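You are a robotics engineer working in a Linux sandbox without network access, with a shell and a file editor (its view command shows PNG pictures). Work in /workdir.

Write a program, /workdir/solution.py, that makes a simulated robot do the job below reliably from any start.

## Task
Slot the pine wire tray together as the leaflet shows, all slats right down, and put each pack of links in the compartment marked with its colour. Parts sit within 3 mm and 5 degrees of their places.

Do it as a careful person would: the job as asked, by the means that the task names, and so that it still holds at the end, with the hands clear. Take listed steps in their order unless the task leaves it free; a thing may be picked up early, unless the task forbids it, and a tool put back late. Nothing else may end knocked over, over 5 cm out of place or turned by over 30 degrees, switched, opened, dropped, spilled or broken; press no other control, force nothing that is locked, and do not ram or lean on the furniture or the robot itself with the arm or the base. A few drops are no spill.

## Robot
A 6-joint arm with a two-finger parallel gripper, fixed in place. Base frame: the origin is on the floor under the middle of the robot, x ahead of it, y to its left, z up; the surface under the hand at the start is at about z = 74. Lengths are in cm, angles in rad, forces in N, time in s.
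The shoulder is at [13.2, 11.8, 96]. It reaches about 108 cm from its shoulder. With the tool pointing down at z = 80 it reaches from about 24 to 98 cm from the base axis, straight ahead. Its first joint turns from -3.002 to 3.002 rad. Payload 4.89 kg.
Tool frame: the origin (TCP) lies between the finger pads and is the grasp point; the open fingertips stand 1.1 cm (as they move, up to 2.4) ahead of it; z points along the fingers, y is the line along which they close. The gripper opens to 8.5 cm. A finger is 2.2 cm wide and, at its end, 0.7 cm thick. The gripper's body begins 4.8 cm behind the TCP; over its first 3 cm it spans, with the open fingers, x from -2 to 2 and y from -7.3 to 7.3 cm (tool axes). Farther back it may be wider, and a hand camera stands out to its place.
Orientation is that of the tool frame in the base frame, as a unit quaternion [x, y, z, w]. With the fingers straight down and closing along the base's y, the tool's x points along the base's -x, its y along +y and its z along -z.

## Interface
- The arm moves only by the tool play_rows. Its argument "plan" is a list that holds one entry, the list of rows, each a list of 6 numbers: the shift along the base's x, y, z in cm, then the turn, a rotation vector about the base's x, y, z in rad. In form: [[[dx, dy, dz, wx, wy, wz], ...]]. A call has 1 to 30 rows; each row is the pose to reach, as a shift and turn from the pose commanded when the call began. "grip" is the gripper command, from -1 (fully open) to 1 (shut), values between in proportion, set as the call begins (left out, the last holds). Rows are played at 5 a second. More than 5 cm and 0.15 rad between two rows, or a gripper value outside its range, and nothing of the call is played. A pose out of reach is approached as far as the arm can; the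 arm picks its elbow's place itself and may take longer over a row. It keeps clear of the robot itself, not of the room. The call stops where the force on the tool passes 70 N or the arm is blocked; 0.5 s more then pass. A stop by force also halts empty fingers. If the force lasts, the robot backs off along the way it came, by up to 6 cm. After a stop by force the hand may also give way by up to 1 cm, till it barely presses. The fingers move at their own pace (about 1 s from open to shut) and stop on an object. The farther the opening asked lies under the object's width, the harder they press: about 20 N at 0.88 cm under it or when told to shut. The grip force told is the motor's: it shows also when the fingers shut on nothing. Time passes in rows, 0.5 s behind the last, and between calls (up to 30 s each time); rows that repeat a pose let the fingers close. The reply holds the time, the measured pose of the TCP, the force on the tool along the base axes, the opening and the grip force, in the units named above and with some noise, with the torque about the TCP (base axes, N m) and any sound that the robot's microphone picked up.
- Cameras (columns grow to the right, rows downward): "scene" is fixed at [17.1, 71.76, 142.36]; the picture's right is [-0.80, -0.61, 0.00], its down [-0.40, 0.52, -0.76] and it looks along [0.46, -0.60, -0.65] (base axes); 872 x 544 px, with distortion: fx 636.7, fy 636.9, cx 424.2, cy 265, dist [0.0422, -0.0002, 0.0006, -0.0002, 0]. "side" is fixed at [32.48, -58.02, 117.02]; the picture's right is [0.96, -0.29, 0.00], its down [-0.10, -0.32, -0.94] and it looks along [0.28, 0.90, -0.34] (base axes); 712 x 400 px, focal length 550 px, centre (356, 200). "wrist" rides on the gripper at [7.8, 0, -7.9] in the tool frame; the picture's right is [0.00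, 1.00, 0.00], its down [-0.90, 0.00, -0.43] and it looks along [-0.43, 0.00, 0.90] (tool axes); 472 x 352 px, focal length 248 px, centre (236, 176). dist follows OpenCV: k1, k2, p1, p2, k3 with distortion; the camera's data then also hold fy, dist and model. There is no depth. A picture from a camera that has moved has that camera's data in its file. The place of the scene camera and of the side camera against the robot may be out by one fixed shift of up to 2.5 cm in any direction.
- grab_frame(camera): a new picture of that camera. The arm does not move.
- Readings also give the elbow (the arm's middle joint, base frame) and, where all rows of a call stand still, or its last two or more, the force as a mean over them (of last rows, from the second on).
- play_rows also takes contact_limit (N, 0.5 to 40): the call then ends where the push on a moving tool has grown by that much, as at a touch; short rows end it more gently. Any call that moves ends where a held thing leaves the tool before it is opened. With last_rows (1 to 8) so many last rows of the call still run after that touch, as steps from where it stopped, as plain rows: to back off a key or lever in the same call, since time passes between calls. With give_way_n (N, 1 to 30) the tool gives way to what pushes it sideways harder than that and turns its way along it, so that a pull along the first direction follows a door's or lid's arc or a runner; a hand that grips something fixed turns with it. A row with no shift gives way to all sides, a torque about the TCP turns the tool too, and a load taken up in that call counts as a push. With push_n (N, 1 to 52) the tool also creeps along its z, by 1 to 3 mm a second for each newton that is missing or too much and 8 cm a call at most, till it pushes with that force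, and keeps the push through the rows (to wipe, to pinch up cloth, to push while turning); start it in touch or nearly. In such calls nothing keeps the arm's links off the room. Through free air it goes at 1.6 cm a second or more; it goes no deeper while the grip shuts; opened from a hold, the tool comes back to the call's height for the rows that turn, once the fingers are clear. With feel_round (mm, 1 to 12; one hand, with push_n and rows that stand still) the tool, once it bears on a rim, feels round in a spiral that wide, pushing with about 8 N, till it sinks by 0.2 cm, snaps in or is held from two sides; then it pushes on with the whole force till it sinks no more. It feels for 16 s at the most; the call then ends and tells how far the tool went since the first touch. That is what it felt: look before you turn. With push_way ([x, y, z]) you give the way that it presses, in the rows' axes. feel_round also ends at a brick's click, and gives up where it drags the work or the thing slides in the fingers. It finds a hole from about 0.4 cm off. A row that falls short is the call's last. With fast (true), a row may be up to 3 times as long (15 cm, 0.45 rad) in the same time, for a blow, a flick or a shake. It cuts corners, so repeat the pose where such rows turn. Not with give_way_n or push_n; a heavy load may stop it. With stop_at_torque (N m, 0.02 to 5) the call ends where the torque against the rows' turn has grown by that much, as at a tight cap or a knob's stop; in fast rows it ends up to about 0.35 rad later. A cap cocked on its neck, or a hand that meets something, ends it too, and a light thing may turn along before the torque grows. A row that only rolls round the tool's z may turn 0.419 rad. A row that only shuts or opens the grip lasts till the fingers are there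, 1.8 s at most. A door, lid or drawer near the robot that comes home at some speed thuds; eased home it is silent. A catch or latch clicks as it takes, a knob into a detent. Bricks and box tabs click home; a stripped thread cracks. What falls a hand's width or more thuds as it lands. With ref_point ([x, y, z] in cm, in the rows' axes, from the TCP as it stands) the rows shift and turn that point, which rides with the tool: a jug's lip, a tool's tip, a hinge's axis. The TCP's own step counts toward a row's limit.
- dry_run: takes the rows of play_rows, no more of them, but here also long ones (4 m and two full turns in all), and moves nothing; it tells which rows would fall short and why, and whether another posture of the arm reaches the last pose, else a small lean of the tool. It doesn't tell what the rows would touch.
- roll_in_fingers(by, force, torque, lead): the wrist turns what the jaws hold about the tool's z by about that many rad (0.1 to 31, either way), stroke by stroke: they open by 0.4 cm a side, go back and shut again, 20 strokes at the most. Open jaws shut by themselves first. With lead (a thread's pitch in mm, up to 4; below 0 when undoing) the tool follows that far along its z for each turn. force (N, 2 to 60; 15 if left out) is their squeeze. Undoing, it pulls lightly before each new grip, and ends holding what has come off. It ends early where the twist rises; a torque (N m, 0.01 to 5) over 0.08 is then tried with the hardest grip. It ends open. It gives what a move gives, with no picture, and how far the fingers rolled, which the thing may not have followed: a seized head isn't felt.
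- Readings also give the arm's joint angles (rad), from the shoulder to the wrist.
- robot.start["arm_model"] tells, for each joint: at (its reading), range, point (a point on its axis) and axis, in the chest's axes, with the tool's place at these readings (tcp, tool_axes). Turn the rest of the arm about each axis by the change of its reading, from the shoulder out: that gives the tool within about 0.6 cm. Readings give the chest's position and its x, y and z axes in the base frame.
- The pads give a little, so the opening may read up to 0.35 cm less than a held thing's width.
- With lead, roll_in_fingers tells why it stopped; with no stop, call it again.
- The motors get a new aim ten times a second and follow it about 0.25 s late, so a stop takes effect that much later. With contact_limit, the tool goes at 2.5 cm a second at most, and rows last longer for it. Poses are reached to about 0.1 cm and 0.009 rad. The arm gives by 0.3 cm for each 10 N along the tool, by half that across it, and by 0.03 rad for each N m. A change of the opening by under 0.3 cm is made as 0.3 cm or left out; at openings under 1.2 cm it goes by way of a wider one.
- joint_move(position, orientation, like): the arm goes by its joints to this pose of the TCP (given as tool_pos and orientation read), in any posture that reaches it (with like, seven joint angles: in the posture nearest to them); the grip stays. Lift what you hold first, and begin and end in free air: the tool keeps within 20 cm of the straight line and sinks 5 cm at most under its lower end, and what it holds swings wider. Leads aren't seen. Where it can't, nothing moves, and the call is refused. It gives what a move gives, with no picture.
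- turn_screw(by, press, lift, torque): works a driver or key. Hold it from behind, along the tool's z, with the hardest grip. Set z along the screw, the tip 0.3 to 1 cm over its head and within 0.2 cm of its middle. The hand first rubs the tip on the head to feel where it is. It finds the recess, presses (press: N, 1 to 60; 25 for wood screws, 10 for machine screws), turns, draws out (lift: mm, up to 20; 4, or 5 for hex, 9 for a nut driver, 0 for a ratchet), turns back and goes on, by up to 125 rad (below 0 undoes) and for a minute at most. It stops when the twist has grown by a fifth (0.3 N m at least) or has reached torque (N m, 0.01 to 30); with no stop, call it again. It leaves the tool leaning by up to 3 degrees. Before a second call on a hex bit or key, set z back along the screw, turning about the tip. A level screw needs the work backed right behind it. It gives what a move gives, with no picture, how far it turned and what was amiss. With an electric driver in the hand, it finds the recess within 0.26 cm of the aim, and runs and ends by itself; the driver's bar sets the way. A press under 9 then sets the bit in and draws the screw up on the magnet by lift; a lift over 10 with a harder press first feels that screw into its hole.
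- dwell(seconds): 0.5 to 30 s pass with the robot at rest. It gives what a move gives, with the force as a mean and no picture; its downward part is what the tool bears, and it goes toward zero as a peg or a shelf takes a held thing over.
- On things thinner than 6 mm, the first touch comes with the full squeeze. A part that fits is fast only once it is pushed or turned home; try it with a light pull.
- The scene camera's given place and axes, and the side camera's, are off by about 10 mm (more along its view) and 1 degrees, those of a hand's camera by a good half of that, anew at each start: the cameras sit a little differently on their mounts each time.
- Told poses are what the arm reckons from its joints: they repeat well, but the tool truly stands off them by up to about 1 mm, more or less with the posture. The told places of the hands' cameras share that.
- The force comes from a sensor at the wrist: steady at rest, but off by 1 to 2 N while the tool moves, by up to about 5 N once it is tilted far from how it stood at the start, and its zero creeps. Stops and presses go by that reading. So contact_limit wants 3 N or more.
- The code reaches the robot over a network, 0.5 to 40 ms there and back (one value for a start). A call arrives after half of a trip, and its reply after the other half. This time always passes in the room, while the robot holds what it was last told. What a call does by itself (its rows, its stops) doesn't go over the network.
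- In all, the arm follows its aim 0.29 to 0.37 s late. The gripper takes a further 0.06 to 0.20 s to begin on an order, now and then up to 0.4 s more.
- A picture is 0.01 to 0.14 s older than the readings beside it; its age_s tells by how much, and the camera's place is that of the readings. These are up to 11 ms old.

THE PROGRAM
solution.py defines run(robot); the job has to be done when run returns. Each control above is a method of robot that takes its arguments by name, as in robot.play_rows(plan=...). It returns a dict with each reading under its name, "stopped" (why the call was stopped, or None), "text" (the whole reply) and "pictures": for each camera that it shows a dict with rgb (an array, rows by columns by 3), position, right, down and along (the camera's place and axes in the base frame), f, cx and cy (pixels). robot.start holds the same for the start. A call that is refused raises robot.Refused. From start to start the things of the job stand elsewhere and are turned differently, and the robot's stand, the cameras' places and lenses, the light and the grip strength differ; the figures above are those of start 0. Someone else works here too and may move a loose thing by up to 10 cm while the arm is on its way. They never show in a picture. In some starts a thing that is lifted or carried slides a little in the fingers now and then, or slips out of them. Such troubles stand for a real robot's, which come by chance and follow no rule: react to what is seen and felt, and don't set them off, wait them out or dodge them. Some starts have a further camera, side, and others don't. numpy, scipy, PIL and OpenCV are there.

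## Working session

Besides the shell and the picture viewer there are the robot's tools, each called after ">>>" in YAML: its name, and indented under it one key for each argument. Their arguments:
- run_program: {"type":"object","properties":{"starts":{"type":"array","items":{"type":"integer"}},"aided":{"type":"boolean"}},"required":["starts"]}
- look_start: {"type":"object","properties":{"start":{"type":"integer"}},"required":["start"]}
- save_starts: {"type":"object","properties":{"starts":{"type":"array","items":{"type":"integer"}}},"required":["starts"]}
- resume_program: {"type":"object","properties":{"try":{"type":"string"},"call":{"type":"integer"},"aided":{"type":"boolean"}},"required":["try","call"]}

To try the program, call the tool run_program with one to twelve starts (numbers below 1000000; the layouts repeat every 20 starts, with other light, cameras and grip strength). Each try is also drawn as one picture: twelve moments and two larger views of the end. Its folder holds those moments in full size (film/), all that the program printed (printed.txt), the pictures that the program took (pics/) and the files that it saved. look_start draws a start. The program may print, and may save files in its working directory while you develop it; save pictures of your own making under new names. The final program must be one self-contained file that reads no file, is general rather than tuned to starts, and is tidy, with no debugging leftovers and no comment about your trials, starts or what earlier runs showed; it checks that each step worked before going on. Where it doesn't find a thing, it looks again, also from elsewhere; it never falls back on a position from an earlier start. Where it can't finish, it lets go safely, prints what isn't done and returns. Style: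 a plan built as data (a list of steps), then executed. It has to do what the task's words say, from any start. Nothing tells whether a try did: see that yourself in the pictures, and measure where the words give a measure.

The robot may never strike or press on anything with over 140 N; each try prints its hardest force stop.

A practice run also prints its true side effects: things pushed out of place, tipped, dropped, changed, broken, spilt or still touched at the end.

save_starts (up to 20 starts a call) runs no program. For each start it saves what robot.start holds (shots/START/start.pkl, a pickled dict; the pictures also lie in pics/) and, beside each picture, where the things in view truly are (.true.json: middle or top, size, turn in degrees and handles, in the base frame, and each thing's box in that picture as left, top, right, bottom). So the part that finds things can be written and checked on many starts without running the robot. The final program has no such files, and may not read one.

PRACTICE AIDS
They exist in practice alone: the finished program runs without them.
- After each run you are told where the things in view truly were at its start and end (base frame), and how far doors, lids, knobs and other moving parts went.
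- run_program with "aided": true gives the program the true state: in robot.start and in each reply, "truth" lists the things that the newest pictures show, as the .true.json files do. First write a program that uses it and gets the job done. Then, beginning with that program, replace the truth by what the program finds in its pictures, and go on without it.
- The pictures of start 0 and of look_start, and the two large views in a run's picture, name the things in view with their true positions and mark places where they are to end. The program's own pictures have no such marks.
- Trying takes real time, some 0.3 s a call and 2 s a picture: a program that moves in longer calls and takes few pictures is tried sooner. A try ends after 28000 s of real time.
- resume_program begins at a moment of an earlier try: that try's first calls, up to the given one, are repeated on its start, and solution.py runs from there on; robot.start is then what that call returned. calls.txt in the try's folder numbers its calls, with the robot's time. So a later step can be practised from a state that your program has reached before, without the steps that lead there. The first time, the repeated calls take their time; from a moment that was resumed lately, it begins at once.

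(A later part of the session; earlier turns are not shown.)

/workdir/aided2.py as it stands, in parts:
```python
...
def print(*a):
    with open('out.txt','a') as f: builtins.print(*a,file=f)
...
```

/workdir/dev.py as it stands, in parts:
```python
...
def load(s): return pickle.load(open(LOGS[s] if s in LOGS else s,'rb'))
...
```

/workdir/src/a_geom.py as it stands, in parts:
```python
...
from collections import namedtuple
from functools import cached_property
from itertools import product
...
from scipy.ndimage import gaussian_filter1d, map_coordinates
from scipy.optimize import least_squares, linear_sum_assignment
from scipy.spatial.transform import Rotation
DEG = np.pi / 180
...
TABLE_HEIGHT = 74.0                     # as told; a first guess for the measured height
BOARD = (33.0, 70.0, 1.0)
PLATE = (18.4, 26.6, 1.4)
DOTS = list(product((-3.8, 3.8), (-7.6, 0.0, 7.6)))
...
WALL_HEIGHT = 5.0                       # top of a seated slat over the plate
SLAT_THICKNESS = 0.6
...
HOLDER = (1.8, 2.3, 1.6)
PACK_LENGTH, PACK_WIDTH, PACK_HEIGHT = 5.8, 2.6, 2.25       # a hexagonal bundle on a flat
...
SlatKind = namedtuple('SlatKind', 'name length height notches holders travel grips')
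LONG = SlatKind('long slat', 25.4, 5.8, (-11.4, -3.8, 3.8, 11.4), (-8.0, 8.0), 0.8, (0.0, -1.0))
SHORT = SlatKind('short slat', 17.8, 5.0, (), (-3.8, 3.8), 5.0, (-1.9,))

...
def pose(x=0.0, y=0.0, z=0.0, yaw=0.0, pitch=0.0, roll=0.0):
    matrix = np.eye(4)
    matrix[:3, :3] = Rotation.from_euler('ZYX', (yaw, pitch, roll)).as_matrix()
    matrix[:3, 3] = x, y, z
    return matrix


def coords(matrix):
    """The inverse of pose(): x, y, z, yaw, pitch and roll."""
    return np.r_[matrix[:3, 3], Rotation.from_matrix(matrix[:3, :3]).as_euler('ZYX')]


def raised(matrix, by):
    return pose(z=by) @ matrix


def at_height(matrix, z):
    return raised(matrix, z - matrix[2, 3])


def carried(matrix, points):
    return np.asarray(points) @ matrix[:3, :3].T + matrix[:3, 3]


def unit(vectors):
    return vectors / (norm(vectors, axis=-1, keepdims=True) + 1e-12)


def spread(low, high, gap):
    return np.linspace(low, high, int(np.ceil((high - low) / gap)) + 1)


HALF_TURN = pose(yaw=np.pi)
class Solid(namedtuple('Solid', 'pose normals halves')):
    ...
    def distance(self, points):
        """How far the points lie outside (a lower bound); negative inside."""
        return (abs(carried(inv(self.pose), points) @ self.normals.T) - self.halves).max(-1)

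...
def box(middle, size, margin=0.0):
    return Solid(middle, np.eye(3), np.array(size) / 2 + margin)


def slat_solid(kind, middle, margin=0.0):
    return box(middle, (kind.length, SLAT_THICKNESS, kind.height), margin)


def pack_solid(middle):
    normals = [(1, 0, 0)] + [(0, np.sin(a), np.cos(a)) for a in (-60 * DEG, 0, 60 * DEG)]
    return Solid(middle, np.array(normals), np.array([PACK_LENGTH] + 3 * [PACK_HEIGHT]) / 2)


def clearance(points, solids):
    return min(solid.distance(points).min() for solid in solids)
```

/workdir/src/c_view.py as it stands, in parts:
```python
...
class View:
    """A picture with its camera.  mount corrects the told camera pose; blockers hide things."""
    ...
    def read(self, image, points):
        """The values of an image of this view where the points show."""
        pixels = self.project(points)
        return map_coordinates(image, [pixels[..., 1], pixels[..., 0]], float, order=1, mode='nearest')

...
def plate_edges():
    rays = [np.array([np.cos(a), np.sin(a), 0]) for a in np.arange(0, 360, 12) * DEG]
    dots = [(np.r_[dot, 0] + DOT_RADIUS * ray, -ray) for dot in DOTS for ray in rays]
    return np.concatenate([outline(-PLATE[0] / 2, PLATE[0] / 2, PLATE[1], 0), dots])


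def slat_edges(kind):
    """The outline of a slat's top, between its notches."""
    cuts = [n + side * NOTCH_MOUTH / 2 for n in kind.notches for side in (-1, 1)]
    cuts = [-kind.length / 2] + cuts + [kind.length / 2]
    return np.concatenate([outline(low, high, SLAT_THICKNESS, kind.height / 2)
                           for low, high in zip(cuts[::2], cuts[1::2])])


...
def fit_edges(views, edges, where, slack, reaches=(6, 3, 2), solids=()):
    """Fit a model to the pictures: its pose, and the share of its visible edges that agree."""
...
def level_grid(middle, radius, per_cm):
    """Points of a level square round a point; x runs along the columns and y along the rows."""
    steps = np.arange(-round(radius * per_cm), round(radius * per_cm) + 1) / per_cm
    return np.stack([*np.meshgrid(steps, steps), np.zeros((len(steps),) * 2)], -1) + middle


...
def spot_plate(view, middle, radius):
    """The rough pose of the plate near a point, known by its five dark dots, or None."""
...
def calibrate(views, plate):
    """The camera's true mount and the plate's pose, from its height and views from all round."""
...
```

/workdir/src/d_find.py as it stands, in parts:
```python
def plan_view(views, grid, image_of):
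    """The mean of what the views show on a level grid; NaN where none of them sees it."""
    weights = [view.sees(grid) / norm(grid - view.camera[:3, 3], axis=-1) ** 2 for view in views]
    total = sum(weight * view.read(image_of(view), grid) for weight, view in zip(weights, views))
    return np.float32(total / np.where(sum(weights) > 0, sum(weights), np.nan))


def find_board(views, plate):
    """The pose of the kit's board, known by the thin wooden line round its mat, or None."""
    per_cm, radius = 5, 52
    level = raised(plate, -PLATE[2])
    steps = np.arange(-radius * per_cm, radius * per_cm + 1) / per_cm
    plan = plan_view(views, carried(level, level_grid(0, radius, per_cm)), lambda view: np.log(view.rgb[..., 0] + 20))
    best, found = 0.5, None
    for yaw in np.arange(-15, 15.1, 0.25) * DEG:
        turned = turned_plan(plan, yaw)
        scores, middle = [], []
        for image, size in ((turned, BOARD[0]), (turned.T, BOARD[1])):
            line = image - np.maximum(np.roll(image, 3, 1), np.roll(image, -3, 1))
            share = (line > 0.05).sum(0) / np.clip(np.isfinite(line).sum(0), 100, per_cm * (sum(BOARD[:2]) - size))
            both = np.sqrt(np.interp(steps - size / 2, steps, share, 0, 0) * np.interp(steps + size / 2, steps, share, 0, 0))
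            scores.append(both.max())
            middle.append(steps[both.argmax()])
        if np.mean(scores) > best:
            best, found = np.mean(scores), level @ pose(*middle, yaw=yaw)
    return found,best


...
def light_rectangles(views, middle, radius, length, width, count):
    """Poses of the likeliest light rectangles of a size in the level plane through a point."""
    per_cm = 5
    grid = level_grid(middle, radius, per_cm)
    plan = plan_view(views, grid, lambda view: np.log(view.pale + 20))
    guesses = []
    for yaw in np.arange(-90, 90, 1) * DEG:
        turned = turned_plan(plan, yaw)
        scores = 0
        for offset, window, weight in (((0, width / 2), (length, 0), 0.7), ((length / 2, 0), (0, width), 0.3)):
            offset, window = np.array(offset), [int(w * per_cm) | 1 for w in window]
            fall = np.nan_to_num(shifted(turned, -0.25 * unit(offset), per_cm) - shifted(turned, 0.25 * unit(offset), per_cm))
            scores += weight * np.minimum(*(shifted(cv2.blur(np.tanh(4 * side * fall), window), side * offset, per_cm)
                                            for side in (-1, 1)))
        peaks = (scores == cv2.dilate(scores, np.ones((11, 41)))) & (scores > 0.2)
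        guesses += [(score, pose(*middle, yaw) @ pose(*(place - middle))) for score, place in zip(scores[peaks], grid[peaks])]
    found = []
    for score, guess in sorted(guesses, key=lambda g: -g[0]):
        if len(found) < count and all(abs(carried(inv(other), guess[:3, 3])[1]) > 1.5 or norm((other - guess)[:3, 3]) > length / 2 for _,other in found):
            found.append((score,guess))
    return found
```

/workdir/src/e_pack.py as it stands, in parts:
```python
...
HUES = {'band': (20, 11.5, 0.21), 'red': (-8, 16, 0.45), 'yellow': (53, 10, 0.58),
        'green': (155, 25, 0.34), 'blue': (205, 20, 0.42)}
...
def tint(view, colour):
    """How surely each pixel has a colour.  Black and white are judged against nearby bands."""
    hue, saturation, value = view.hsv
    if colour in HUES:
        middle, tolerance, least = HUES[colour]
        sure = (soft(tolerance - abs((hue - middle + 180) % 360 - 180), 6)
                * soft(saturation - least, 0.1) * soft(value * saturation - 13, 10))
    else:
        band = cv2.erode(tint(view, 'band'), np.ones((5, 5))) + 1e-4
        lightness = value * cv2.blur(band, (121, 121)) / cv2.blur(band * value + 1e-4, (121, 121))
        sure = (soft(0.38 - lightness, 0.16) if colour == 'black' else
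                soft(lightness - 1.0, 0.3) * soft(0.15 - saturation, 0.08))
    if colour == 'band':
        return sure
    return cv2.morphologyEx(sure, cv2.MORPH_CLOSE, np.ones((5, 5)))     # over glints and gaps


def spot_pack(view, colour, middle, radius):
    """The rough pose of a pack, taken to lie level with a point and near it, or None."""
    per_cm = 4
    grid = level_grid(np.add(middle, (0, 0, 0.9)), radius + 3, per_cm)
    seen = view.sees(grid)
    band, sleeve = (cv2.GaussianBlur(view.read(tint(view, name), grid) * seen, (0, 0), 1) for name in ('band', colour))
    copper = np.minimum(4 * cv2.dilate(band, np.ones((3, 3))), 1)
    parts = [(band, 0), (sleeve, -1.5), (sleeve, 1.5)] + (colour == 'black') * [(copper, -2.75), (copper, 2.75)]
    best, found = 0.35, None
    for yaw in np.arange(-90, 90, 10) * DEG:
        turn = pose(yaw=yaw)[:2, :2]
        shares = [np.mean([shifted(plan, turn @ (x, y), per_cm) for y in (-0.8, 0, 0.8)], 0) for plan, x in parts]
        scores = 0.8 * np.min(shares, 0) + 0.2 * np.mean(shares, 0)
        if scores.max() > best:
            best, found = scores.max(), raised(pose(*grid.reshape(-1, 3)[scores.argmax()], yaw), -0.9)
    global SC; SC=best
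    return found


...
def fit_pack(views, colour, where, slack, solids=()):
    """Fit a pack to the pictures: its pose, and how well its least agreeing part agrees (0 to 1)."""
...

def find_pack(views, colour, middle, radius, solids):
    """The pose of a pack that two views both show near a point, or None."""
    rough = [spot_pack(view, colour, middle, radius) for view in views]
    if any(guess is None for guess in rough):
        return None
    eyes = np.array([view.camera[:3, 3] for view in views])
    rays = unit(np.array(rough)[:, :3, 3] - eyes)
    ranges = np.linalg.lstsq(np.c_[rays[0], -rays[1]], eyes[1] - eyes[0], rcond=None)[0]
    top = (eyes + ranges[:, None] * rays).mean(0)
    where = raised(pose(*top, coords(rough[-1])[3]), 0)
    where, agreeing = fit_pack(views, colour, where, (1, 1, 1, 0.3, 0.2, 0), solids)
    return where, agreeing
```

```bash
cd /workdir && cat > src/b_arm.py <<'E'
# ------------------------------------------------------------------------- the hand and arm

FULLY_OPEN = 8.5
MOST_YAW = 135 * DEG                    # keeps the last joint inside its range
MOST_STRETCH = 0.985                    # of the arm's full length
TOOL_IN_HAND = Rotation.from_quat([0, 1, 0, 0])


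class Setback(Exception):
    """A part of a step did not work; the step may be tried again."""


def tip_depth(opening):
    """How far the fingertips stand ahead of the TCP; they swing forward as they close."""
    return np.sqrt(5.75 ** 2 - (opening / 2 - 0.57) ** 2) - 3.3


def box_points(low, high, gap):
    """Points all over the faces of a box."""
    points = np.array(list(product(*(spread(a, b, gap) for a, b in zip(low, high)))))
    return points[(np.isclose(points, low) | np.isclose(points, high)).any(1)]


@cache
def hand_points(opening):
    """Points over the fingertips, fingers, knuckles, palm and camera."""
    pad, tip = opening / 2, -tip_depth(opening)
    half = np.concatenate([box_points((-1.1, pad, tip), (1.1, pad + 0.75, tip + 0.6), 0.4),
                           box_points((-1.1, pad, tip + 0.6), (1.1, pad + 1.4, tip + 4.05), 0.5),
                           box_points((-1.35, pad, tip + 4.05), (1.35, pad + 3.2, 4.8), 0.55),
                           box_points((-2, 0, 4.8), (2, 7.3, 7.8), 1),
                           box_points((-10.5, 0, 7), (-6, 2.2, 10), 1)])
    return np.concatenate([half, half * (1, -1, 1)])


def hand_blockers(hand, opening):
    """Boxes that cover the fingers and the palm in the pictures of the hand's camera."""
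    tip = -tip_depth(opening)
    fingers = [box(hand @ pose(0, side * (opening / 2 + 0.95), tip + 2), (2.8, 1.7, 4.6)) for side in (-1, 1)]
    return fingers + [box(hand @ pose(z=tip + 7), (4.2, 16, 6))]


def hand_pose(reading):
    hand = pose(*reading['tool_pos'])
    hand[:3, :3] = (Rotation.from_quat(reading['orientation']) * TOOL_IN_HAND.inv()).as_matrix()
    return hand


class Arm:
    """Moves the hand to poses in the base frame, and knows how far it reaches."""

    def __init__(self, robot):
        self.robot = robot
        self.reading = robot.start
        self.aim = self.hand
        model = robot.start['arm_model']
        joints, axis = np.array(model['point']), np.array(model['axis'][1])
        self.foot = joints[0] + robot.start['chest position']
        self.length = sum(norm(np.cross(joints[b] - joints[a], axis)) for a, b in ((1, 3), (3, 4)))
        self.sideways = (joints[5] - joints[0]) @ axis
        self.wrist_length = abs((joints[6] - joints[5]) @ model['axis'][5])
        self.tool_length = abs((model['tcp'] - joints[5]) @ model['axis'][6])

    @property
    def hand(self):
        return hand_pose(self.reading)

    @property
    def opening(self):
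        return self.reading['grip_width']

    def stretch(self, hand):
        """The share of the arm's full length that a pose of the hand takes."""
        wrist = hand[:3, 3] + self.tool_length * hand[:3, 2] - self.foot
        heading = np.arctan2(wrist[1], wrist[0]) - np.arcsin(min(self.sideways / norm(wrist[:2]), 1))
        axis = np.array([-np.sin(heading), np.cos(heading), 0])
        return norm(wrist - self.sideways * axis - self.wrist_length * unit(np.cross(axis, hand[:3, 2]))) / self.length

    def within_reach(self, hand):
        """The pose, drawn in towards the robot as far as the arm needs."""
        while self.stretch(hand) > MOST_STRETCH:
            hand = pose(*(0.1 * unit(self.foot[:2] - hand[:2, 3]))) @ hand
        return hand

    def go(self, target, pace=3.0, rest=1, opening=None, touch=None):
        """Move straight to a pose at pace cm a row and rest some rows.  Tells why it stopped short."""
        options = {} if touch is None else {'contact_limit': touch}
        if opening is not None:
            options['grip'] = 1 - 2 * float(opening) / FULLY_OPEN
        start, way = coords(self.aim), coords(target) - coords(self.aim)
        count = int(max(norm(way[:3]) / pace, abs(way[3:]).sum() / 0.13)) + 1
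        path = [pose(*(start + way * k / count)) for k in range(1, count + 1)] + rest * [target]
        for first in range(0, len(path), 22):
            part = path[first:first + 22]
            rows = [np.r_[(step - self.aim)[:3, 3], Rotation.from_matrix((step @ inv(self.aim))[:3, :3]).as_rotvec()]
                    for step in part]
            self.reading = self.robot.play_rows(plan=[np.array(rows).tolist()], **options)
            self.aim = self.hand if self.reading['stopped'] else part[-1]
            if self.reading['stopped']:
                return self.reading['stopped']
        return None

    def move(self, target, **how):
        """Move where nothing should be in the way."""
        stopped = self.go(target, **how)
        if stopped:
            raise Setback(f'a move was cut short: {stopped}')

    def settle(self, target):
        """Take out what is left between the measured pose and a nearby target."""
        self.aim = self.hand
        self.move(target, pace=1.0, rest=2)

    def grip(self, opening):
        self.go(self.aim, rest=4, opening=opening)


E
python - <<'E'
s=open('/workdir/src/a_geom.py').read()
s=s.replace("from functools import cached_property","from functools import cache, cached_property").replace("least_squares, linear_sum_assignment","least_squares")
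s=s.replace("(0.0, -1.0))","(0.0, -1.5))").replace("(-1.9,))","(-1.9, -3.8))")
open('/workdir/src/a_geom.py','w').write(s)

s=open('/workdir/src/d_find.py').read()
s=s.replace("    return found,best\n","    return found\n")
i=s.index("    found = []\n    for score, guess")
s=s[:i]+'''    found = []
    for _, guess in sorted(guesses, key=lambda g: -g[0]):
        if len(found) < count and not any(box(other, (length, 3, 1)).distance(guess[:3, 3]) < 0 for other in found):
            found.append(guess)
    return found


def find_standing_slats(views, kind, ground, radius, solids):
    """The poses of the slats of a kind that stand level with a point and near it."""
    found = []
    for top in light_rectangles(views, np.add(ground, (0, 0, kind.height)), radius, kind.length, SLAT_THICKNESS, 10):
        where, agreeing = fit_edges(views, slat_edges(kind), raised(top, -kind.height / 2),
                                    (0.5, 0.5, 0, 0.03, 0, 0), (3, 2), solids)
        if agreeing > 0.75 and clearance(where[:3, 3], solids) > 0:
            found.append(where)
    return found


'''
s=s.replace("def plan_view(",'''def read_dots(view, plate):
    """The place on the plate of the dot of each colour."""
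    hue, saturation, value = (view.read(cv2.blur(image, (9, 9)), carried(plate, np.c_[DOTS, np.zeros(6)]))
                              for image in view.hsv)
    dots = {}
    for colour in ('red', 'yellow', 'green', 'blue'):
        likeness = view.hsv[1] * np.cos((view.hsv[0] - HUES[colour][0]) * DEG)
        dots[colour] = max(DOTS, key=lambda dot: view.read(likeness, carried(plate, level_grid((*dot, 0), 1, 2))).mean())
    others = [dot for dot in DOTS if dot not in dots.values()]
    if len(others) != 2:
        raise Setback('the colours of the dots are not clear')
    dots['black'], dots['white'] = sorted(others, key=lambda dot: view.read(view.pale, carried(plate, level_grid((*dot, 0), 1, 2))).mean())
    return dots


def white_balance(view, plate):
    """Gains for red, green and blue that take the cast out of the slate-grey mat by the plate."""
    mat = carried(plate, list(product((-12, -11, 11, 12), spread(-14, 14, 0.3), [-PLATE[2]])))
    gains = (0.96, 1.0, 1.04) / np.median([view.read(channel, mat) for channel in cv2.split(view.rgb)], 1)
    return np.clip(gains / gains[1], 0.8, 1.25)


def plan_view(''',1)
s=s.replace('''    hue, saturation, value = (view.read(cv2.blur(image, (9, 9)), carried(plate, np.c_[DOTS, np.zeros(6)]))
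                              for image in view.hsv)
    dots = {}
    for colour in ('red', 'yellow', 'green', 'blue'):
        likeness = view.hsv[1] * np.cos((view.hsv[0] - HUES[colour][0]) * DEG)
        dots[colour] = max(DOTS, key=lambda dot: view.read(likeness, carried(plate, level_grid((*dot, 0), 1, 2))).mean())
    others = [dot for dot in DOTS if dot not in dots.values()]
    if len(others) != 2:
        raise Setback('the colours of the dots are not clear')
    dots['black'], dots['white'] = sorted(others, key=lambda dot: view.read(view.pale, carried(plate, level_grid((*dot, 0), 1, 2))).mean())
''','''    hue, saturation, value = view.hsv
    likeness = {colour: saturation * np.cos((hue - HUES[colour][0]) * DEG) for colour in HUES if colour != 'band'}
    dots = {}
    for colour, image in {**likeness, 'black': -value, 'white': value}.items():
        dots[colour] = max((dot for dot in DOTS if dot not in dots.values()),
                           key=lambda dot: view.read(image, carried(plate, level_grid((*dot, 0), 1, 2))).mean())
''')
open('/workdir/src/d_find.py','w').write(s)

s=open('/workdir/src/e_pack.py').read()
s=s.replace("    global SC; SC=best\n    return found\n","    return found, best\n").replace('''near it, or None."""
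    per_cm''','''near it, or None; and its score."""
    per_cm''')
i=s.index("def find_pack")
s=s[:i]+'''def find_pack(views, colour, middle, radius, solids):
    """The pose of a pack that two views both show near a point, or None."""
    rough = [spot_pack(view, colour, middle, radius)[0] for view in views]
    if any(guess is None for guess in rough):
        return None
    eyes = np.array([view.camera[:3, 3] for view in views])
    rays = unit(np.array(rough)[:, :3, 3] - eyes)
    ranges = np.linalg.lstsq(np.c_[rays[0], -rays[1]], eyes[1] - eyes[0], rcond=None)[0]
    where = pose(*(eyes + ranges[:, None] * rays).mean(0), coords(rough[-1])[3])
    where, agreeing = fit_pack(views, colour, where, (1, 1, 1, 0.3, 0.2, 0), solids)
    return where if agreeing > 0.45 else None


'''
open('/workdir/src/e_pack.py','w').write(s)
E
cat > src/f_job.py <<'E'
# ------------------------------------------------------------------------ the bench, as seen

TRAVEL_HEIGHT = 11.0                    # of the TCP over the plate: a held slat clears the tray
FLAT = (0.5, 0.5, 0, 0.03, 0, 0)        # slack of a thing that can only slide on a level top

Slat = namedtuple('Slat', 'kind pose')


class Bench:
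    """What is known of where everything stands, and the looking that keeps it true."""

    def __init__(self, robot, arm):
        self.robot, self.arm = robot, arm
        self.mount, self.gains = np.eye(4), 1.0
        self.tray = pose(z=TABLE_HEIGHT + BOARD[2] + PLATE[2])
        self.board = None
        self.dots = {}
        self.holders = []
        self.loose = []                 # slats that are not in the tray yet
        self.seated = []                # slats in the tray, in the tray's frame
        self.packs = {}

    def ground(self):
        """The table and the board."""
        return [box(raised(self.board, -BOARD[2] - 5), (300, 300, 10)), box(raised(self.board, -BOARD[2] / 2), BOARD)]

    def tray_solids(self):
        return ([box(raised(self.tray, -PLATE[2] / 2), PLATE)]
                + [slat_solid(kind, self.tray @ seat) for kind, seat in self.seated])

    def things(self):
        """All that stands on the board or beside it."""
        return (self.tray_solids() + self.holders + [slat_solid(*slat) for slat in self.loose]
                + [pack_solid(where) for where in self.packs.values()])

    def rise(self):
        height = self.tray[2, 3] + TRAVEL_HEIGHT
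        if self.arm.aim[2, 3] < height - 0.3:
            self.arm.move(self.arm.within_reach(at_height(self.arm.aim, height)), pace=2.0, rest=0)

    def travel(self, hand, **how):
        """Take the hand over everything to a pose, or to a safe height above it."""
        self.rise()
        height = max(hand[2, 3], self.tray[2, 3] + TRAVEL_HEIGHT)
        self.arm.move(self.arm.within_reach(at_height(hand, height)), rest=2, **how)

    def snap(self):
        picture = self.robot.grab_frame(camera='wrist')['pictures']['wrist']
        return View(picture, self.mount, self.gains, hand_blockers(self.arm.hand, self.arm.opening))

    def look(self, hand):
        self.travel(hand, pace=4.0, opening=FULLY_OPEN)
        return self.snap()

    def look_at(self, where, ahead, height, sides):
        """Views along a thing's length, with the hand ahead of it, over it and to its sides."""
        x, y, z, yaw = coords(where)[:4]
        rows = [[pose(x, y, z, yaw + turn) @ pose(ahead, side, height) for side in sides]
                for turn in (-np.pi, 0, np.pi) if abs(yaw + turn) < 110 * DEG]
        hands = min(rows, key=lambda row: max(map(self.arm.stretch, row)))
        farthest = max(hands, key=self.arm.stretch)
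        return [self.look(self.arm.within_reach(farthest) @ inv(farthest) @ hand) for hand in hands]

    def wide_views(self):
        """Views in which to seek the plate: the fixed cameras first, then from here and there."""
        for y in (None, 0, 30, -30, 55):
            if y is not None:
                yield self.look(pose(52, y, TABLE_HEIGHT + 38))
            for camera in self.robot.start['pictures']:
                if camera != 'wrist':
                    yield View(self.robot.grab_frame(camera=camera)['pictures'][camera])

    def find_plate(self):
        for view in self.wide_views():
            rough = spot_plate(view, (60, 0, self.tray[2, 3]), 70)
            if rough is not None:
                x, y, z = *rough[:2, 3], self.tray[2, 3]
                near = spot_plate(self.look(pose(x - 5, y, z + 24)), (x, y, z), 15)
                if near is not None:
                    self.tray = near
                    return
        raise Setback('the floor plate was not found')

    def calibrate_camera(self):
        middle = self.tray[:3, 3]
        views = [self.look(pose(*middle, yaw * DEG) @ pose(ahead, 0, height))
                 for yaw, ahead, height in ((0, 2, 12), (-90, 1, 19), (90, 2, 12), (90, 1, 20), (0, -3, 24))]
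        result = calibrate(views, self.tray)
        if result is None:
            raise Setback('the views of the floor plate do not agree')
        self.mount, self.tray = result
        views[-1].camera = views[-1].told @ self.mount
        self.gains = white_balance(views[-1], self.tray)
        self.dots = read_dots(views[-1], self.tray)

    def overview(self, places):
        x, y, z = self.tray[:3, 3]
        return [self.look(pose(x + dx, y + dy, z + 24)) for dx, dy in places]

    def survey(self):
        """Look the whole board over and note every loose slat and every pack."""
        views = self.overview([(-6, 0), (-6, -24), (-18, -17), (-18, 0), (-18, 17), (-6, 24)])
        if self.board is None:
            self.board = find_board(views, self.tray)
            if self.board is None:
                raise Setback('the board was not found')
        self.track_tray(views[0])
        self.loose = [Slat(kind, where) for kind in (LONG, SHORT)
                      for ground, radius in ((self.board, 42), (self.tray, 26))
                      for where in find_standing_slats(views, kind, ground[:3, 3], radius, self.tray_solids())]
        self.packs = {}
        for colour in self.dots:
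            sightings = [spot_pack(view, colour, raised(self.board, PACK_HEIGHT / 2)[:3, 3], 42) for view in views]
            ranked = np.argsort([-score for _, score in sightings])[:2]
            rough = sightings[ranked[0]][0]
            if rough is not None:
                exact = find_pack([views[k] for k in ranked], colour, rough[:3, 3], 6, self.tray_solids())
                self.packs[colour] = rough if exact is None else exact

    def track_tray(self, view):
        """Follow the tray, which lies loose on the board."""
        edges = [plate_edges()]
        for kind, seat in self.seated:
            top = slat_edges(kind)
            edges.append(np.stack([carried(seat, top[:, 0]), top[:, 1] @ seat[:3, :3].T], 1))
        for reaches in ((5, 2), (24, 12, 6, 3, 2)):
            where, agreeing = fit_edges([view], np.concatenate(edges), self.tray, FLAT, reaches, self.things())
            if agreeing > 0.45:
                self.tray = where
                return
        raise Setback('the tray is not where it was')

    def locate_slat(self, kind):
        """Take the loose slat of a kind that is nearest to the tray off the list; its exact pose."""
        for _ in range(2):
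            self.loose.sort(key=lambda slat: (slat.kind != kind, norm((slat.pose - self.tray)[:2, 3])))
            if self.loose and self.loose[0].kind == kind:
                where = self.loose.pop(0).pose
                where, agreeing = fit_edges(self.look_at(where, 0, 11, [0]), slat_edges(kind), where, FLAT,
                                            solids=self.things())
                if agreeing > 0.6:
                    return where
            self.survey()
        raise Setback(f'no {kind.name} was found')

    def locate_pack(self, colour):
        """Take a pack off the list; its exact pose.  Its neighbours are measured with it."""
        for _ in range(3):
            if colour in self.packs:
                where = self.packs.pop(colour)
                views = self.look_at(where, 4, 12, (-5, 5))
                where = find_pack(views, colour, where[:3, 3], 12, self.tray_solids())
                if where is not None:
                    for other, rough in self.packs.items():
                        if norm((rough - where)[:2, 3]) < 10:
                            exact = find_pack(views, other, rough[:3, 3], 12, self.tray_solids())
                            self.packs[other] = rough if exact is None else exact
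                    return where
            self.survey()
        raise Setback(f'the {colour} pack was not found')


# ---------------------------------------------------------------------------------- the work

# held: the thing's pose in the hand; width: its size between the pads; opening: of the open fingers.
Grasp = namedtuple('Grasp', 'held width opening')
LEANS = np.array([0, -5, 5, -10, 10, -15, 15, -20, 20]) * DEG


def slat_grasps(kind):
    """Grasps by the faces from above, the handiest first; leaning the hand adds reach."""
    return [Grasp(inv(pose(along, 0, kind.height / 2 - 0.9, pitch=lean)), SLAT_THICKNESS, 1.8)
            for lean in LEANS for along in kind.grips]


def pack_side_grasps():
    return [Grasp(inv(pose(along, pitch=lean) @ pose(z=1.95)), PACK_WIDTH, opening)
            for lean in LEANS[:7] for along in (0, -0.8, 0.8) for opening in (3.6, 3.1)]


def pack_end_grasps():
    return [Grasp(inv(pose(z=tip_depth(PACK_LENGTH) + tips, yaw=90 * DEG)), PACK_LENGTH, opening)
            for tips in (-0.6, 0.1) for opening in (7.0, 6.4)]


class Job:
    """The steps of the plan.  Each one checks its result and raises Setback if it is not right."""

    def __init__(self, robot):
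        self.arm = Arm(robot)
        self.bench = Bench(robot, self.arm)
        self.load = None                # the grasp and the size of what the hand holds

    def strain(self, hand, grasp, solids, wanted):
        """0 for a pose of the hand that is in easy reach and clear by wanted cm; else how bad it is."""
        if abs(coords(hand)[3]) > MOST_YAW:
            return np.inf
        room = clearance(carried(hand, hand_points(grasp.opening)), solids)
        return max(wanted - room, 0) + 20 * max(self.arm.stretch(raised(hand, 5)) - MOST_STRETCH, 0)

    def choose_grasp(self, where, grasps, seat=None):
        """The best way to take a thing, and then to put it on a seat in the tray, either way round.

        Gives its strain, the grasp, the hand's pose at the thing and the seat as it is then turned.
        """
        solids = self.bench.ground() + self.bench.things()
        ways = []
        for rank, grasp in enumerate(grasps):
            for hand in (where @ inv(grasp.held), where @ HALF_TURN @ inv(grasp.held)):
                taking = self.strain(hand, grasp, solids, 0.25)
                for goal in [None] if seat is None else [seat, seat @ HALF_TURN]:
                    end = hand if goal is None else self.bench.tray @ goal @ inv(grasp.held)
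                    putting = 0 if goal is None else self.strain(raised(end, 1), grasp, self.bench.tray_solids(), 0.1)
                    turning = abs(coords(hand)[3]) + abs(coords(end)[3] - coords(hand)[3])
                    ways.append((taking + putting + 0.002 * rank + 0.0005 * turning, grasp, hand, goal))
        return min(ways, key=lambda way: way[0])

    def pick(self, hand, grasp, size, check=None):
        """Close the fingers on a thing and lift it a little; check looks once more just over it."""
        self.bench.travel(hand, opening=grasp.opening)
        self.arm.move(raised(hand, 4.5), pace=2.0, rest=2)
        if check:
            check()
        self.arm.move(hand, pace=1.0, touch=7)
        self.arm.settle(hand)
        self.arm.grip(0)
        if not -0.45 < self.arm.opening - grasp.width < 0.25:
            raise Setback('the fingers did not close on it as they should')
        self.load = grasp, size

    def check_hold(self):
        if self.arm.opening < self.load[0].width / 2:
            raise Setback('it slipped out of the fingers')

    def release(self, opening):
        """Open the fingers and draw them straight up off what they held."""
        self.arm.grip(opening)
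        self.load = None
        self.arm.move(raised(self.arm.aim, 4.2), pace=1.5, rest=0)

    def set_down(self):
        """Stand what the hand holds on the nearest free patch of the board."""
        grasp, size = self.load
        board, things = self.bench.board, self.bench.things()
        half = np.array(size) / 2
        body = np.concatenate([box_points(-half, half, 1), carried(inv(grasp.held), hand_points(grasp.opening)[::7])])
        places = []
        for x, y, yaw in product(spread(-12, 12, 2), spread(-30, 30, 2), np.arange(4) * 90 * DEG):
            place = board @ pose(x, y, half[2], yaw)
            hand = place @ inv(grasp.held)
            corners = carried(place, list(product(*zip(-half, half))))
            if (abs(coords(hand)[3]) < MOST_YAW and self.arm.stretch(raised(hand, 5)) < MOST_STRETCH
                    and box(board, (*BOARD[:2], 20)).distance(corners).max() < -1):
                room = min(clearance(carried(place, body), things), clearance(place[:3, 3], things) - 2.5)
                places.append((min(room, 2) - 0.01 * norm((hand - self.arm.aim)[:2, 3]), place))
        place = max(places, key=lambda option: option[0])[1]
        hand = place @ inv(grasp.held)
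        self.bench.travel(hand)
        self.arm.move(raised(hand, 2), pace=1.5, touch=7)
        self.arm.go(raised(hand, -0.3), pace=0.2, touch=4)
        self.release(grasp.opening)
        return place

    def feel_height(self, hand, depth, force):
        """Lower the shut fingers from a pose till they push with a force; the height of their tips."""
        if not self.arm.go(raised(hand, -depth), pace=0.25, touch=force):
            return -np.inf
        height = carried(self.arm.hand, hand_points(0))[:, 2].min()
        self.arm.move(hand, rest=0)
        return height

    def recover(self):
        """Get back to an empty hand above everything."""
        if self.load and self.arm.opening > self.load[0].width / 2:
            self.set_down()
        elif self.arm.aim[2, 3] < self.bench.tray[2, 3] + TRAVEL_HEIGHT - 3:
            self.release(min(self.arm.opening + 0.8, FULLY_OPEN))
        self.load = None
        self.bench.rise()

    def find_kit(self):
        bench = self.bench
        bench.find_plate()
        over = pose(*bench.tray[:3, 3]) @ pose(-3.8, 0, tip_depth(0) + 3)
        bench.travel(over, opening=0)
        self.arm.move(over, touch=7)
        height = self.feel_height(over, 5, 4)
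        if not np.isfinite(height):
            raise Setback('the floor plate was not felt where it was seen')
        bench.tray = at_height(bench.tray, height)
        bench.calibrate_camera()
        bench.survey()
        bench.holders = [box(where @ pose(along, 0, (HOLDER[2] - kind.height) / 2), HOLDER)
                         for kind, where in bench.loose for along in kind.holders]

    def slat_in_hand(self, kind, held):
        """Look at a held slat and the tray below it; the slat's pose in the hand."""
        self.check_hold()
        view, hand = self.bench.snap(), self.arm.hand
        where, _ = fit_edges([view], slat_edges(kind), hand @ held, (0.5, 0.05, 0, 0, 0, 0), (10, 3, 2))
        view.blockers.append(slat_solid(kind, where, 0.15))
        self.bench.track_tray(view)
        return held @ pose((inv(hand @ held) @ where)[0, 3])

    def slot_slat(self, kind, seat):
        arm, bench = self.arm, self.bench
        where = bench.locate_slat(kind)
        _, grasp, hand, seat = self.choose_grasp(where, slat_grasps(kind), seat)
        self.pick(hand, grasp, (kind.length, SLAT_THICKNESS, kind.height))
        arm.move(raised(hand, 2.5), pace=1.0, rest=0)
        held = grasp.held
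        bench.travel(bench.tray @ seat @ inv(held), pace=2.5)
        held = self.slat_in_hand(kind, held)
        arm.move(raised(bench.tray @ seat @ inv(held), kind.travel + 0.4), pace=1.5, rest=2, touch=7)
        held = self.slat_in_hand(kind, held)
        home = bench.tray @ seat @ inv(held)
        arm.settle(raised(home, kind.travel + 0.3))
        arm.go(raised(home, -0.25), pace=0.3, rest=2, touch=15)
        self.check_hold()
        if arm.hand[2, 3] > home[2, 3] + 0.2:
            raise Setback(f'the {kind.name} did not go into its slot')
        self.release(1.6)
        arm.grip(0)
        proud = self.feel_height(arm.aim, 2, 10) - bench.tray[2, 3] - WALL_HEIGHT
        if abs(proud) > 0.2:
            raise Setback(f'the {kind.name} is not right down')
        bench.seated.append(Slat(kind, seat))

    def pack_seat(self, colour):
        return pose(*self.bench.dots[colour], PACK_HEIGHT / 2, 90 * DEG)

    def pack_in_place(self, colour):
        """Look straight into a compartment: whether its pack lies on its dot."""
        bench, seat = self.bench, self.pack_seat(colour)
        view, = bench.look_at(bench.tray @ seat, 7, 11, [0])
        bench.track_tray(view)
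        where, agreeing = fit_pack([view], colour, bench.tray @ seat, (1, 1, 0, 0.3, 0, 0), bench.tray_solids())
        bench.packs[colour] = where
        off = coords(inv(bench.tray @ seat) @ where)
        return agreeing > 0.4 and norm(off[:2]) < 0.22 and abs(off[3]) < 4 * DEG

    def check_pack_still_there(self, colour, where):
        now, agreeing = fit_pack([self.bench.snap()], colour, where, (1, 1, 0, 0.3, 0, 0), self.bench.tray_solids())
        if agreeing < 0.15 or norm((now - where)[:3, 3]) > 0.4:
            self.bench.packs[colour] = where
            raise Setback(f'the {colour} pack has moved')

    def stock_pack(self, colour):
        arm, bench = self.arm, self.bench
        size = PACK_LENGTH, PACK_WIDTH, PACK_HEIGHT
        for _ in range(4):
            where = bench.locate_pack(colour)
            level = pose(*coords(where)[:4])
            strain, grasp, hand, seat = self.choose_grasp(level, pack_side_grasps(), self.pack_seat(colour))
            if strain > 0.15:
                strain, grasp, hand, seat = self.choose_grasp(level, pack_end_grasps() + pack_side_grasps())
            self.pick(hand, grasp, size, lambda: self.check_pack_still_there(colour, where))
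            arm.move(raised(hand, 4.5), pace=1.5, rest=0)
            if seat is None or abs(coords(where)[4]) > 7 * DEG or arm.opening < PACK_WIDTH - 0.15:
                bench.packs[colour] = self.set_down()
                continue
            bench.travel(bench.tray @ seat @ inv(grasp.held), pace=2.5)
            self.check_hold()
            view = bench.snap()
            now, _ = fit_pack([view], colour, arm.hand @ grasp.held, (1, 0, 0, 0, 0, 0))
            view.blockers.append(box(now, size, 0.15))
            bench.track_tray(view)
            home = bench.tray @ seat @ inv(grasp.held)
            while clearance(carried(home, hand_points(3.1)), bench.tray_solids()) < 0.1:
                home = raised(home, 0.05)
            arm.move(raised(home, 5), pace=1.5)
            arm.settle(raised(home, 4.9))
            arm.move(home, pace=0.5, touch=6)
            self.release(3.1)
            if self.pack_in_place(colour):
                return
        raise Setback(f'the {colour} pack does not lie on its dot')

    def stand_clear(self):
        x, y, z = self.bench.tray[:3, 3]
        self.bench.travel(pose(x - 15, y, z + 24), opening=FULLY_OPEN)


# ---------------------------------------------------------------------------------- the plan

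Step = namedtuple('Step', 'what action arguments')
ATTEMPTS = 4


def build_plan():
    """The leaflet's order: long slats, end slats, inner slats and then the packs."""
    plan = [Step('find the kit', Job.find_kit, ())]
    plan += [Step(f'slot in the {name} long slat', Job.slot_slat,
                  (LONG, pose(x, 0, WALL_HEIGHT - LONG.height / 2, 90 * DEG)))
             for name, x in (('far', 7.6), ('middle', 0.0), ('near', -7.6))]
    plan += [Step(f'slot in the {name} short slat', Job.slot_slat, (SHORT, pose(0, y, WALL_HEIGHT - SHORT.height / 2)))
             for name, y in (('left end', 11.4), ('right end', -11.4), ('left inner', 3.8), ('right inner', -3.8))]
    plan += [Step(f'put in the {colour} pack', Job.stock_pack, (colour,))
             for colour in ('white', 'yellow', 'red', 'green', 'black', 'blue')]
    return plan + [Step('stand clear', Job.stand_clear, ())]


def carry_out(job, step):
    """Try a step till it works.  Gives None, or else what went wrong last."""
    trouble = None
    for _ in range(ATTEMPTS):
        try:
            if trouble:
                job.recover()
            step.action(job, *step.arguments)
            return None
        except Setback as setback:
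            trouble = setback
            print(f'{step.what}: {setback}')
    return trouble


def run(robot):
    job, plan = Job(robot), build_plan()
    for number, step in enumerate(plan):
        if carry_out(job, step):
            job.recover()
            print('Not done:', '; '.join(later.what for later in plan[number:]))
            return
    print('The tray is slotted together and stocked.')
E
cat > src/z_devtail.py <<'E'


# ======================= development logging only
import pickle as _pk, time as _time, traceback as _tb, sys as _sys
_LOG=[]; _S={'tag':'','last':None,'truth':None,'job':None}
def _p(*a):
    with open('out.txt','a') as f: print(*a,file=f)
def _f(x):
    if isinstance(x,np.ndarray) and x.shape==(4,4):
        c=coords(x); c[3:]/=DEG; return '<'+' '.join(f'{v:.2f}' for v in c[:3])+'|'+' '.join(f'{v:.1f}' for v in c[3:])+'>'
    if isinstance(x,SlatKind): return x.name
    if isinstance(x,(float,np.floating)): return f'{x:.2f}'
    if isinstance(x,(tuple,list)): return '('+' '.join(map(_f,x))+')' if len(x)<9 else '(..)'
    if isinstance(x,dict): return '{'+' '.join(f'{k}:{_f(v)}' for k,v in x.items())+'}'
    if isinstance(x,(str,int,bool,np.bool_)) or x is None: return str(x)
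    return '_'
class _Robot:
    def __init__(s,r): s.r=r; s.start=r.start; s.Refused=r.Refused; _S['last']=r.start; s.n=0
    def __getattr__(s,k): return getattr(s.r,k)
    def play_rows(s,**k):
        o=s.r.play_rows(**k); _S['last']=o; s.n+=1
        _p(f"      #{s.n} t={o['t']} {_f(hand_pose(o))} F{o['contact_force']} M{o['moment']} w{o['grip_width']}",{a:round(b,2) for a,b in k.items() if a!='plan'},(o['stopped'] or '')[:60],*[l for l in o['text'].split('\n') if 'sound' in l or 'hear' in l])
        return o
    def grab_frame(s,camera):
        o=s.r.grab_frame(camera=camera); s.n+=1
        _LOG.append(dict(o,tool=_S['last'],tag=_S['tag'],n=s.n)); _S['truth']=o.get('truth')
        t=''
        if o.get('truth'):
            H=hand_pose(_S['last']); c=[t for t in o['truth'] if 'slat' in t['name'] or 'pack' in t['name']]
            if c:
                c=min(c,key=lambda t:norm(t['centre']-H[:3,3])); t=f"TRUTH {c['name']} {c['centre']} yaw {c['yaw']} tilt {c['tilt']} inhand {carried(inv(H),c['centre']).round(2)}"
        _p(f'      #{s.n} pic {len(_LOG)-1} {camera}',t)
        return {k:v for k,v in o.items() if k!='truth'}
def _wrap(fn,name,tag=False,args=True):
    def g(*a,**k):
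        if tag: _S['tag']=name; _p('>>',name,*[_f(x) for x in a[1:]])
        try: r=fn(*a,**k)
        except Setback as e:
            if tag: _p('!!',name,e)
            raise
        if r is not None or not tag: _p('   =',name,*([_f(x) for x in a if isinstance(x,str)]),_f(r))
        if name=='survey': _p('   loose',[_f(s) for s in a[0].loose],'\n   packs',_f(a[0].packs))
        return r
    return g
for _n in ('spot_plate','calibrate','find_board','fit_edges','fit_pack','white_balance','read_dots'): globals()[_n]=_wrap(globals()[_n],_n)
for _c,_skip in ((Job,('strain','pack_seat','check_hold')),(Bench,('ground','tray_solids','things','rise','travel','snap','look','look_at','wide_views','overview','track_tray'))):
    for _n,_v in list(vars(_c).items()):
        if callable(_v) and _n[0]!='_' and _n not in _skip: setattr(_c,_n,_wrap(_v,_n,True))
_run=run
def run(robot):
    t=_time.time()
    try: _run(_Robot(robot))
    except Exception: print(_tb.format_exc()[-1500:])
    finally:
        _pk.dump(_LOG,open('log.pkl','wb')); print('sim t',_S['last']['t'],'pics',len(_LOG),'real',round(_time.time()-t))
E
cat > build.sh <<'E'
#!/bin/bash
cd /workdir
if [ "$1" = final ]; then cat src/[a-y]_*.py > solution.py; else cat src/[a-z]_*.py > solution.py; fi
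python -c "import solution" && wc -l solution.py
E
chmod +x build.sh; ./build.sh
```

```text
1063 solution.py
```

>>> run_program:
  starts: [0,8]
  aided: true

```text
start 0: the program ran to its end; ended at 574 s after 333 calls; force stops 0; side effects: none; picture: runs/009_start0/film.png
truly, at the start (base frame, cm): long notched slat middle [64.5, 41.0, 77.9], turned 0.0 degrees; long notched slat middle [64.5, 45.5, 77.9], turned 0.0 degrees; long notched slat middle [64.5, 50.0, 77.9], turned 0.0 degrees; short notched slat middle [64.5, 3.0, 77.5], turned -90.0 degrees; short notched slat middle [64.5, -1.0, 77.5], turned -90.0 degrees; short notched slat middle [64.5, -5.0, 77.5], turned -90.0 degrees; short notched slat middle [64.5, -9.0, 77.5], turned -90.0 degrees; red link pack middle [52.5, 18.5, 76.1], turned 0.0 degrees; blue link pack middle [46.6, 30.6, 75.1], turned 89.0 degrees; black link pack middle [45.1, 23.2, 75.1], turned 71.0 degrees; green link pack middle [52.5, 8.5, 76.1], turned 0.0 degrees; white link pack middle [52.5, 28.5, 76.1], turned 0.0 degrees; yellow link pack middle [52.5, 13.5, 76.1], turned 0.0 degrees; white face plate middle [74.0, -49.5, 75.7], turned -90.0 degrees
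truly, at the end (base frame, cm): long notched slat middle [75.6, 21.1, 78.5], turned 90.0 degrees; long notched slat middle [68.0, 21.1, 78.5], turned 90.0 degrees; long notched slat middle [60.4, 21.0, 78.5], turned -90.0 degrees; short notched slat middle [68.0, 32.5, 78.9], turned -90.0 degrees; short notched slat middle [68.1, 9.7, 78.9], turned -90.0 degrees; short notched slat middle [68.0, 24.9, 78.9], turned -90.0 degrees; short notched slat middle [68.1, 17.3, 78.9], turned -90.0 degrees; red link pack middle [71.9, 28.7, 77.5], turned -90.0 degrees; blue link pack middle [71.9, 21.0, 77.5], turned 91.0 degrees; black link pack middle [71.8, 13.5, 77.5], turned 91.0 degrees; green link pack middle [64.3, 28.6, 77.5], turned -90.0 degrees; white link pack middle [64.3, 21.0, 77.5], turned -90.0 degrees; yellow link pack middle [64.3, 13.5, 77.5], turned -90.0 degrees; tray kit board middle [64.5, 21.0, 75.3], turned -90.0 degrees; grooved pine floor middle [68.0, 21.0, 75.7], turned -90.0 degrees
The tray is slotted together and stocked.
sim t 574.5 pics 67 real 576

start 8: the program ran to its end; ended at 196 s after 101 calls; force stops 0; side effects: tray long3 is still touched; picture: runs/009_start8/film.png
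truly, at the start (base frame, cm): long notched slat middle [84.5, 46.0, 77.9], turned 0.0 degrees; long notched slat middle [84.5, 50.5, 77.9], turned 0.0 degrees; long notched slat middle [84.5, 55.0, 77.9], turned 0.0 degrees; short notched slat middle [84.5, 8.0, 77.5], turned -90.0 degrees; short notched slat middle [84.5, 4.0, 77.5], turned -90.0 degrees; short notched slat middle [84.5, 0.0, 77.5], turned -90.0 degrees; short notched slat middle [84.5, -4.0, 77.5], turned -90.0 degrees; red link pack middle [72.5, 23.5, 76.1], turned 0.0 degrees; blue link pack middle [70.5, 41.1, 76.1], turned 75.0 degrees; black link pack middle [72.5, 28.5, 76.1], turned 0.0 degrees; green link pack middle [72.5, 13.5, 76.1], turned 0.0 degrees; white link pack middle [72.5, 33.5, 76.1], turned 0.0 degrees; yellow link pack middle [65.1, 20.3, 75.1], turned -106.0 degrees
truly, at the end (base frame, cm): long notched slat middle [86.4, 44.0, 77.9], turned 0.0 degrees; long notched slat middle [95.6, 26.0, 78.5], turned 90.0 degrees; long notched slat middle [86.3, 44.0, 83.7], turned 0.0 degrees; short notched slat middle [84.5, 8.0, 77.5], turned -90.0 degrees; short notched slat middle [84.5, 4.0, 77.5], turned -90.0 degrees; short notched slat middle [84.5, 0.0, 77.5], turned -90.0 degrees; short notched slat middle [84.5, -4.0, 77.5], turned -90.0 degrees; red link pack middle [72.5, 23.5, 76.1], turned 0.0 degrees; blue link pack middle [70.5, 41.1, 76.1], turned 75.0 degrees; black link pack middle [72.5, 28.5, 76.1], turned 0.0 degrees; green link pack middle [72.5, 13.5, 76.1], turned 0.0 degrees; white link pack middle [72.5, 33.5, 76.1], turned 0.0 degrees; yellow link pack middle [65.1, 20.3, 75.1], turned -106.0 degrees; grooved pine floor middle [88.0, 26.0,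 75.7], turned -90.0 degrees; tray kit board middle [84.5, 26.0, 75.3], turned -90.0 degrees; blue work t-shirt middle [117.3, 57.4, 79.0], its own corners (two of the hem, then the upper outer ends) [[127.2, 53.1, 74.6], [124.0, 55.0, 74.5], [127.0, 61.4, 77.4], [127.0, 60.0, 74.8]], the middle of its top edge [111.4, 59.6, 82.2], 12% lying open
slot in the far long slat: the long slat did not go into its slot
slot in the middle long slat: the long slat did not go into its slot
slot in the middle long slat: a move was cut short: stopped in row 2: the force on the tool changed by as much as was asked; the commanded pose now lies on the row's line, as far along as the tool got
slot in the middle long slat: a move was cut short: stopped in row 3: the force on the tool changed by as much as was asked; the commanded pose now lies on the row's line, as far along as the tool got
slot in the middle long slat: a move was cut short: stopped in row 3: the force on the tool changed by as much as was asked; the commanded pose now lies on the row's line, as far along as the tool got
Traceback (most recent call last):
  File "solution.py", line 1060, in run
    try: _run(_Robot(robot))
         ~~~~^^^^^^^^^^^^^^^
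  File "solution.py", line 1005, in run
    job.recover()
    ~~~~~~~~~~~^^
  File "solution.py", line 1045, in g
    try: r=fn(*a,**k)
           ~~^^^^^^^^
  File "solution.py", line 858, in recover
    self.set_down()
    ~~~~~~~~~~~~~^^
  File "solution.py", line 1045, in g
    try: r=fn(*a,**k)
           ~~^^^^^^^^
  File "solution.py", line 842, in set_down
    self.arm.move(raised(hand, 2), pace=1.5, touch=7)
    ~~~~~~~~~~~~~^^^^^^^^^^^^^^^^^^^^^^^^^^^^^^^^^^^^
  File "solution.py", line 218, in move
    raise Setback(f'a move was cut short: {stopped}')
<run_path>.Setback: a move was cut short: stopped in row 3: the force on the tool changed by as much as was asked; the commanded pose now lies on the row's line, as far along as the tool got

sim t 195.5 pics 22 real 241
```

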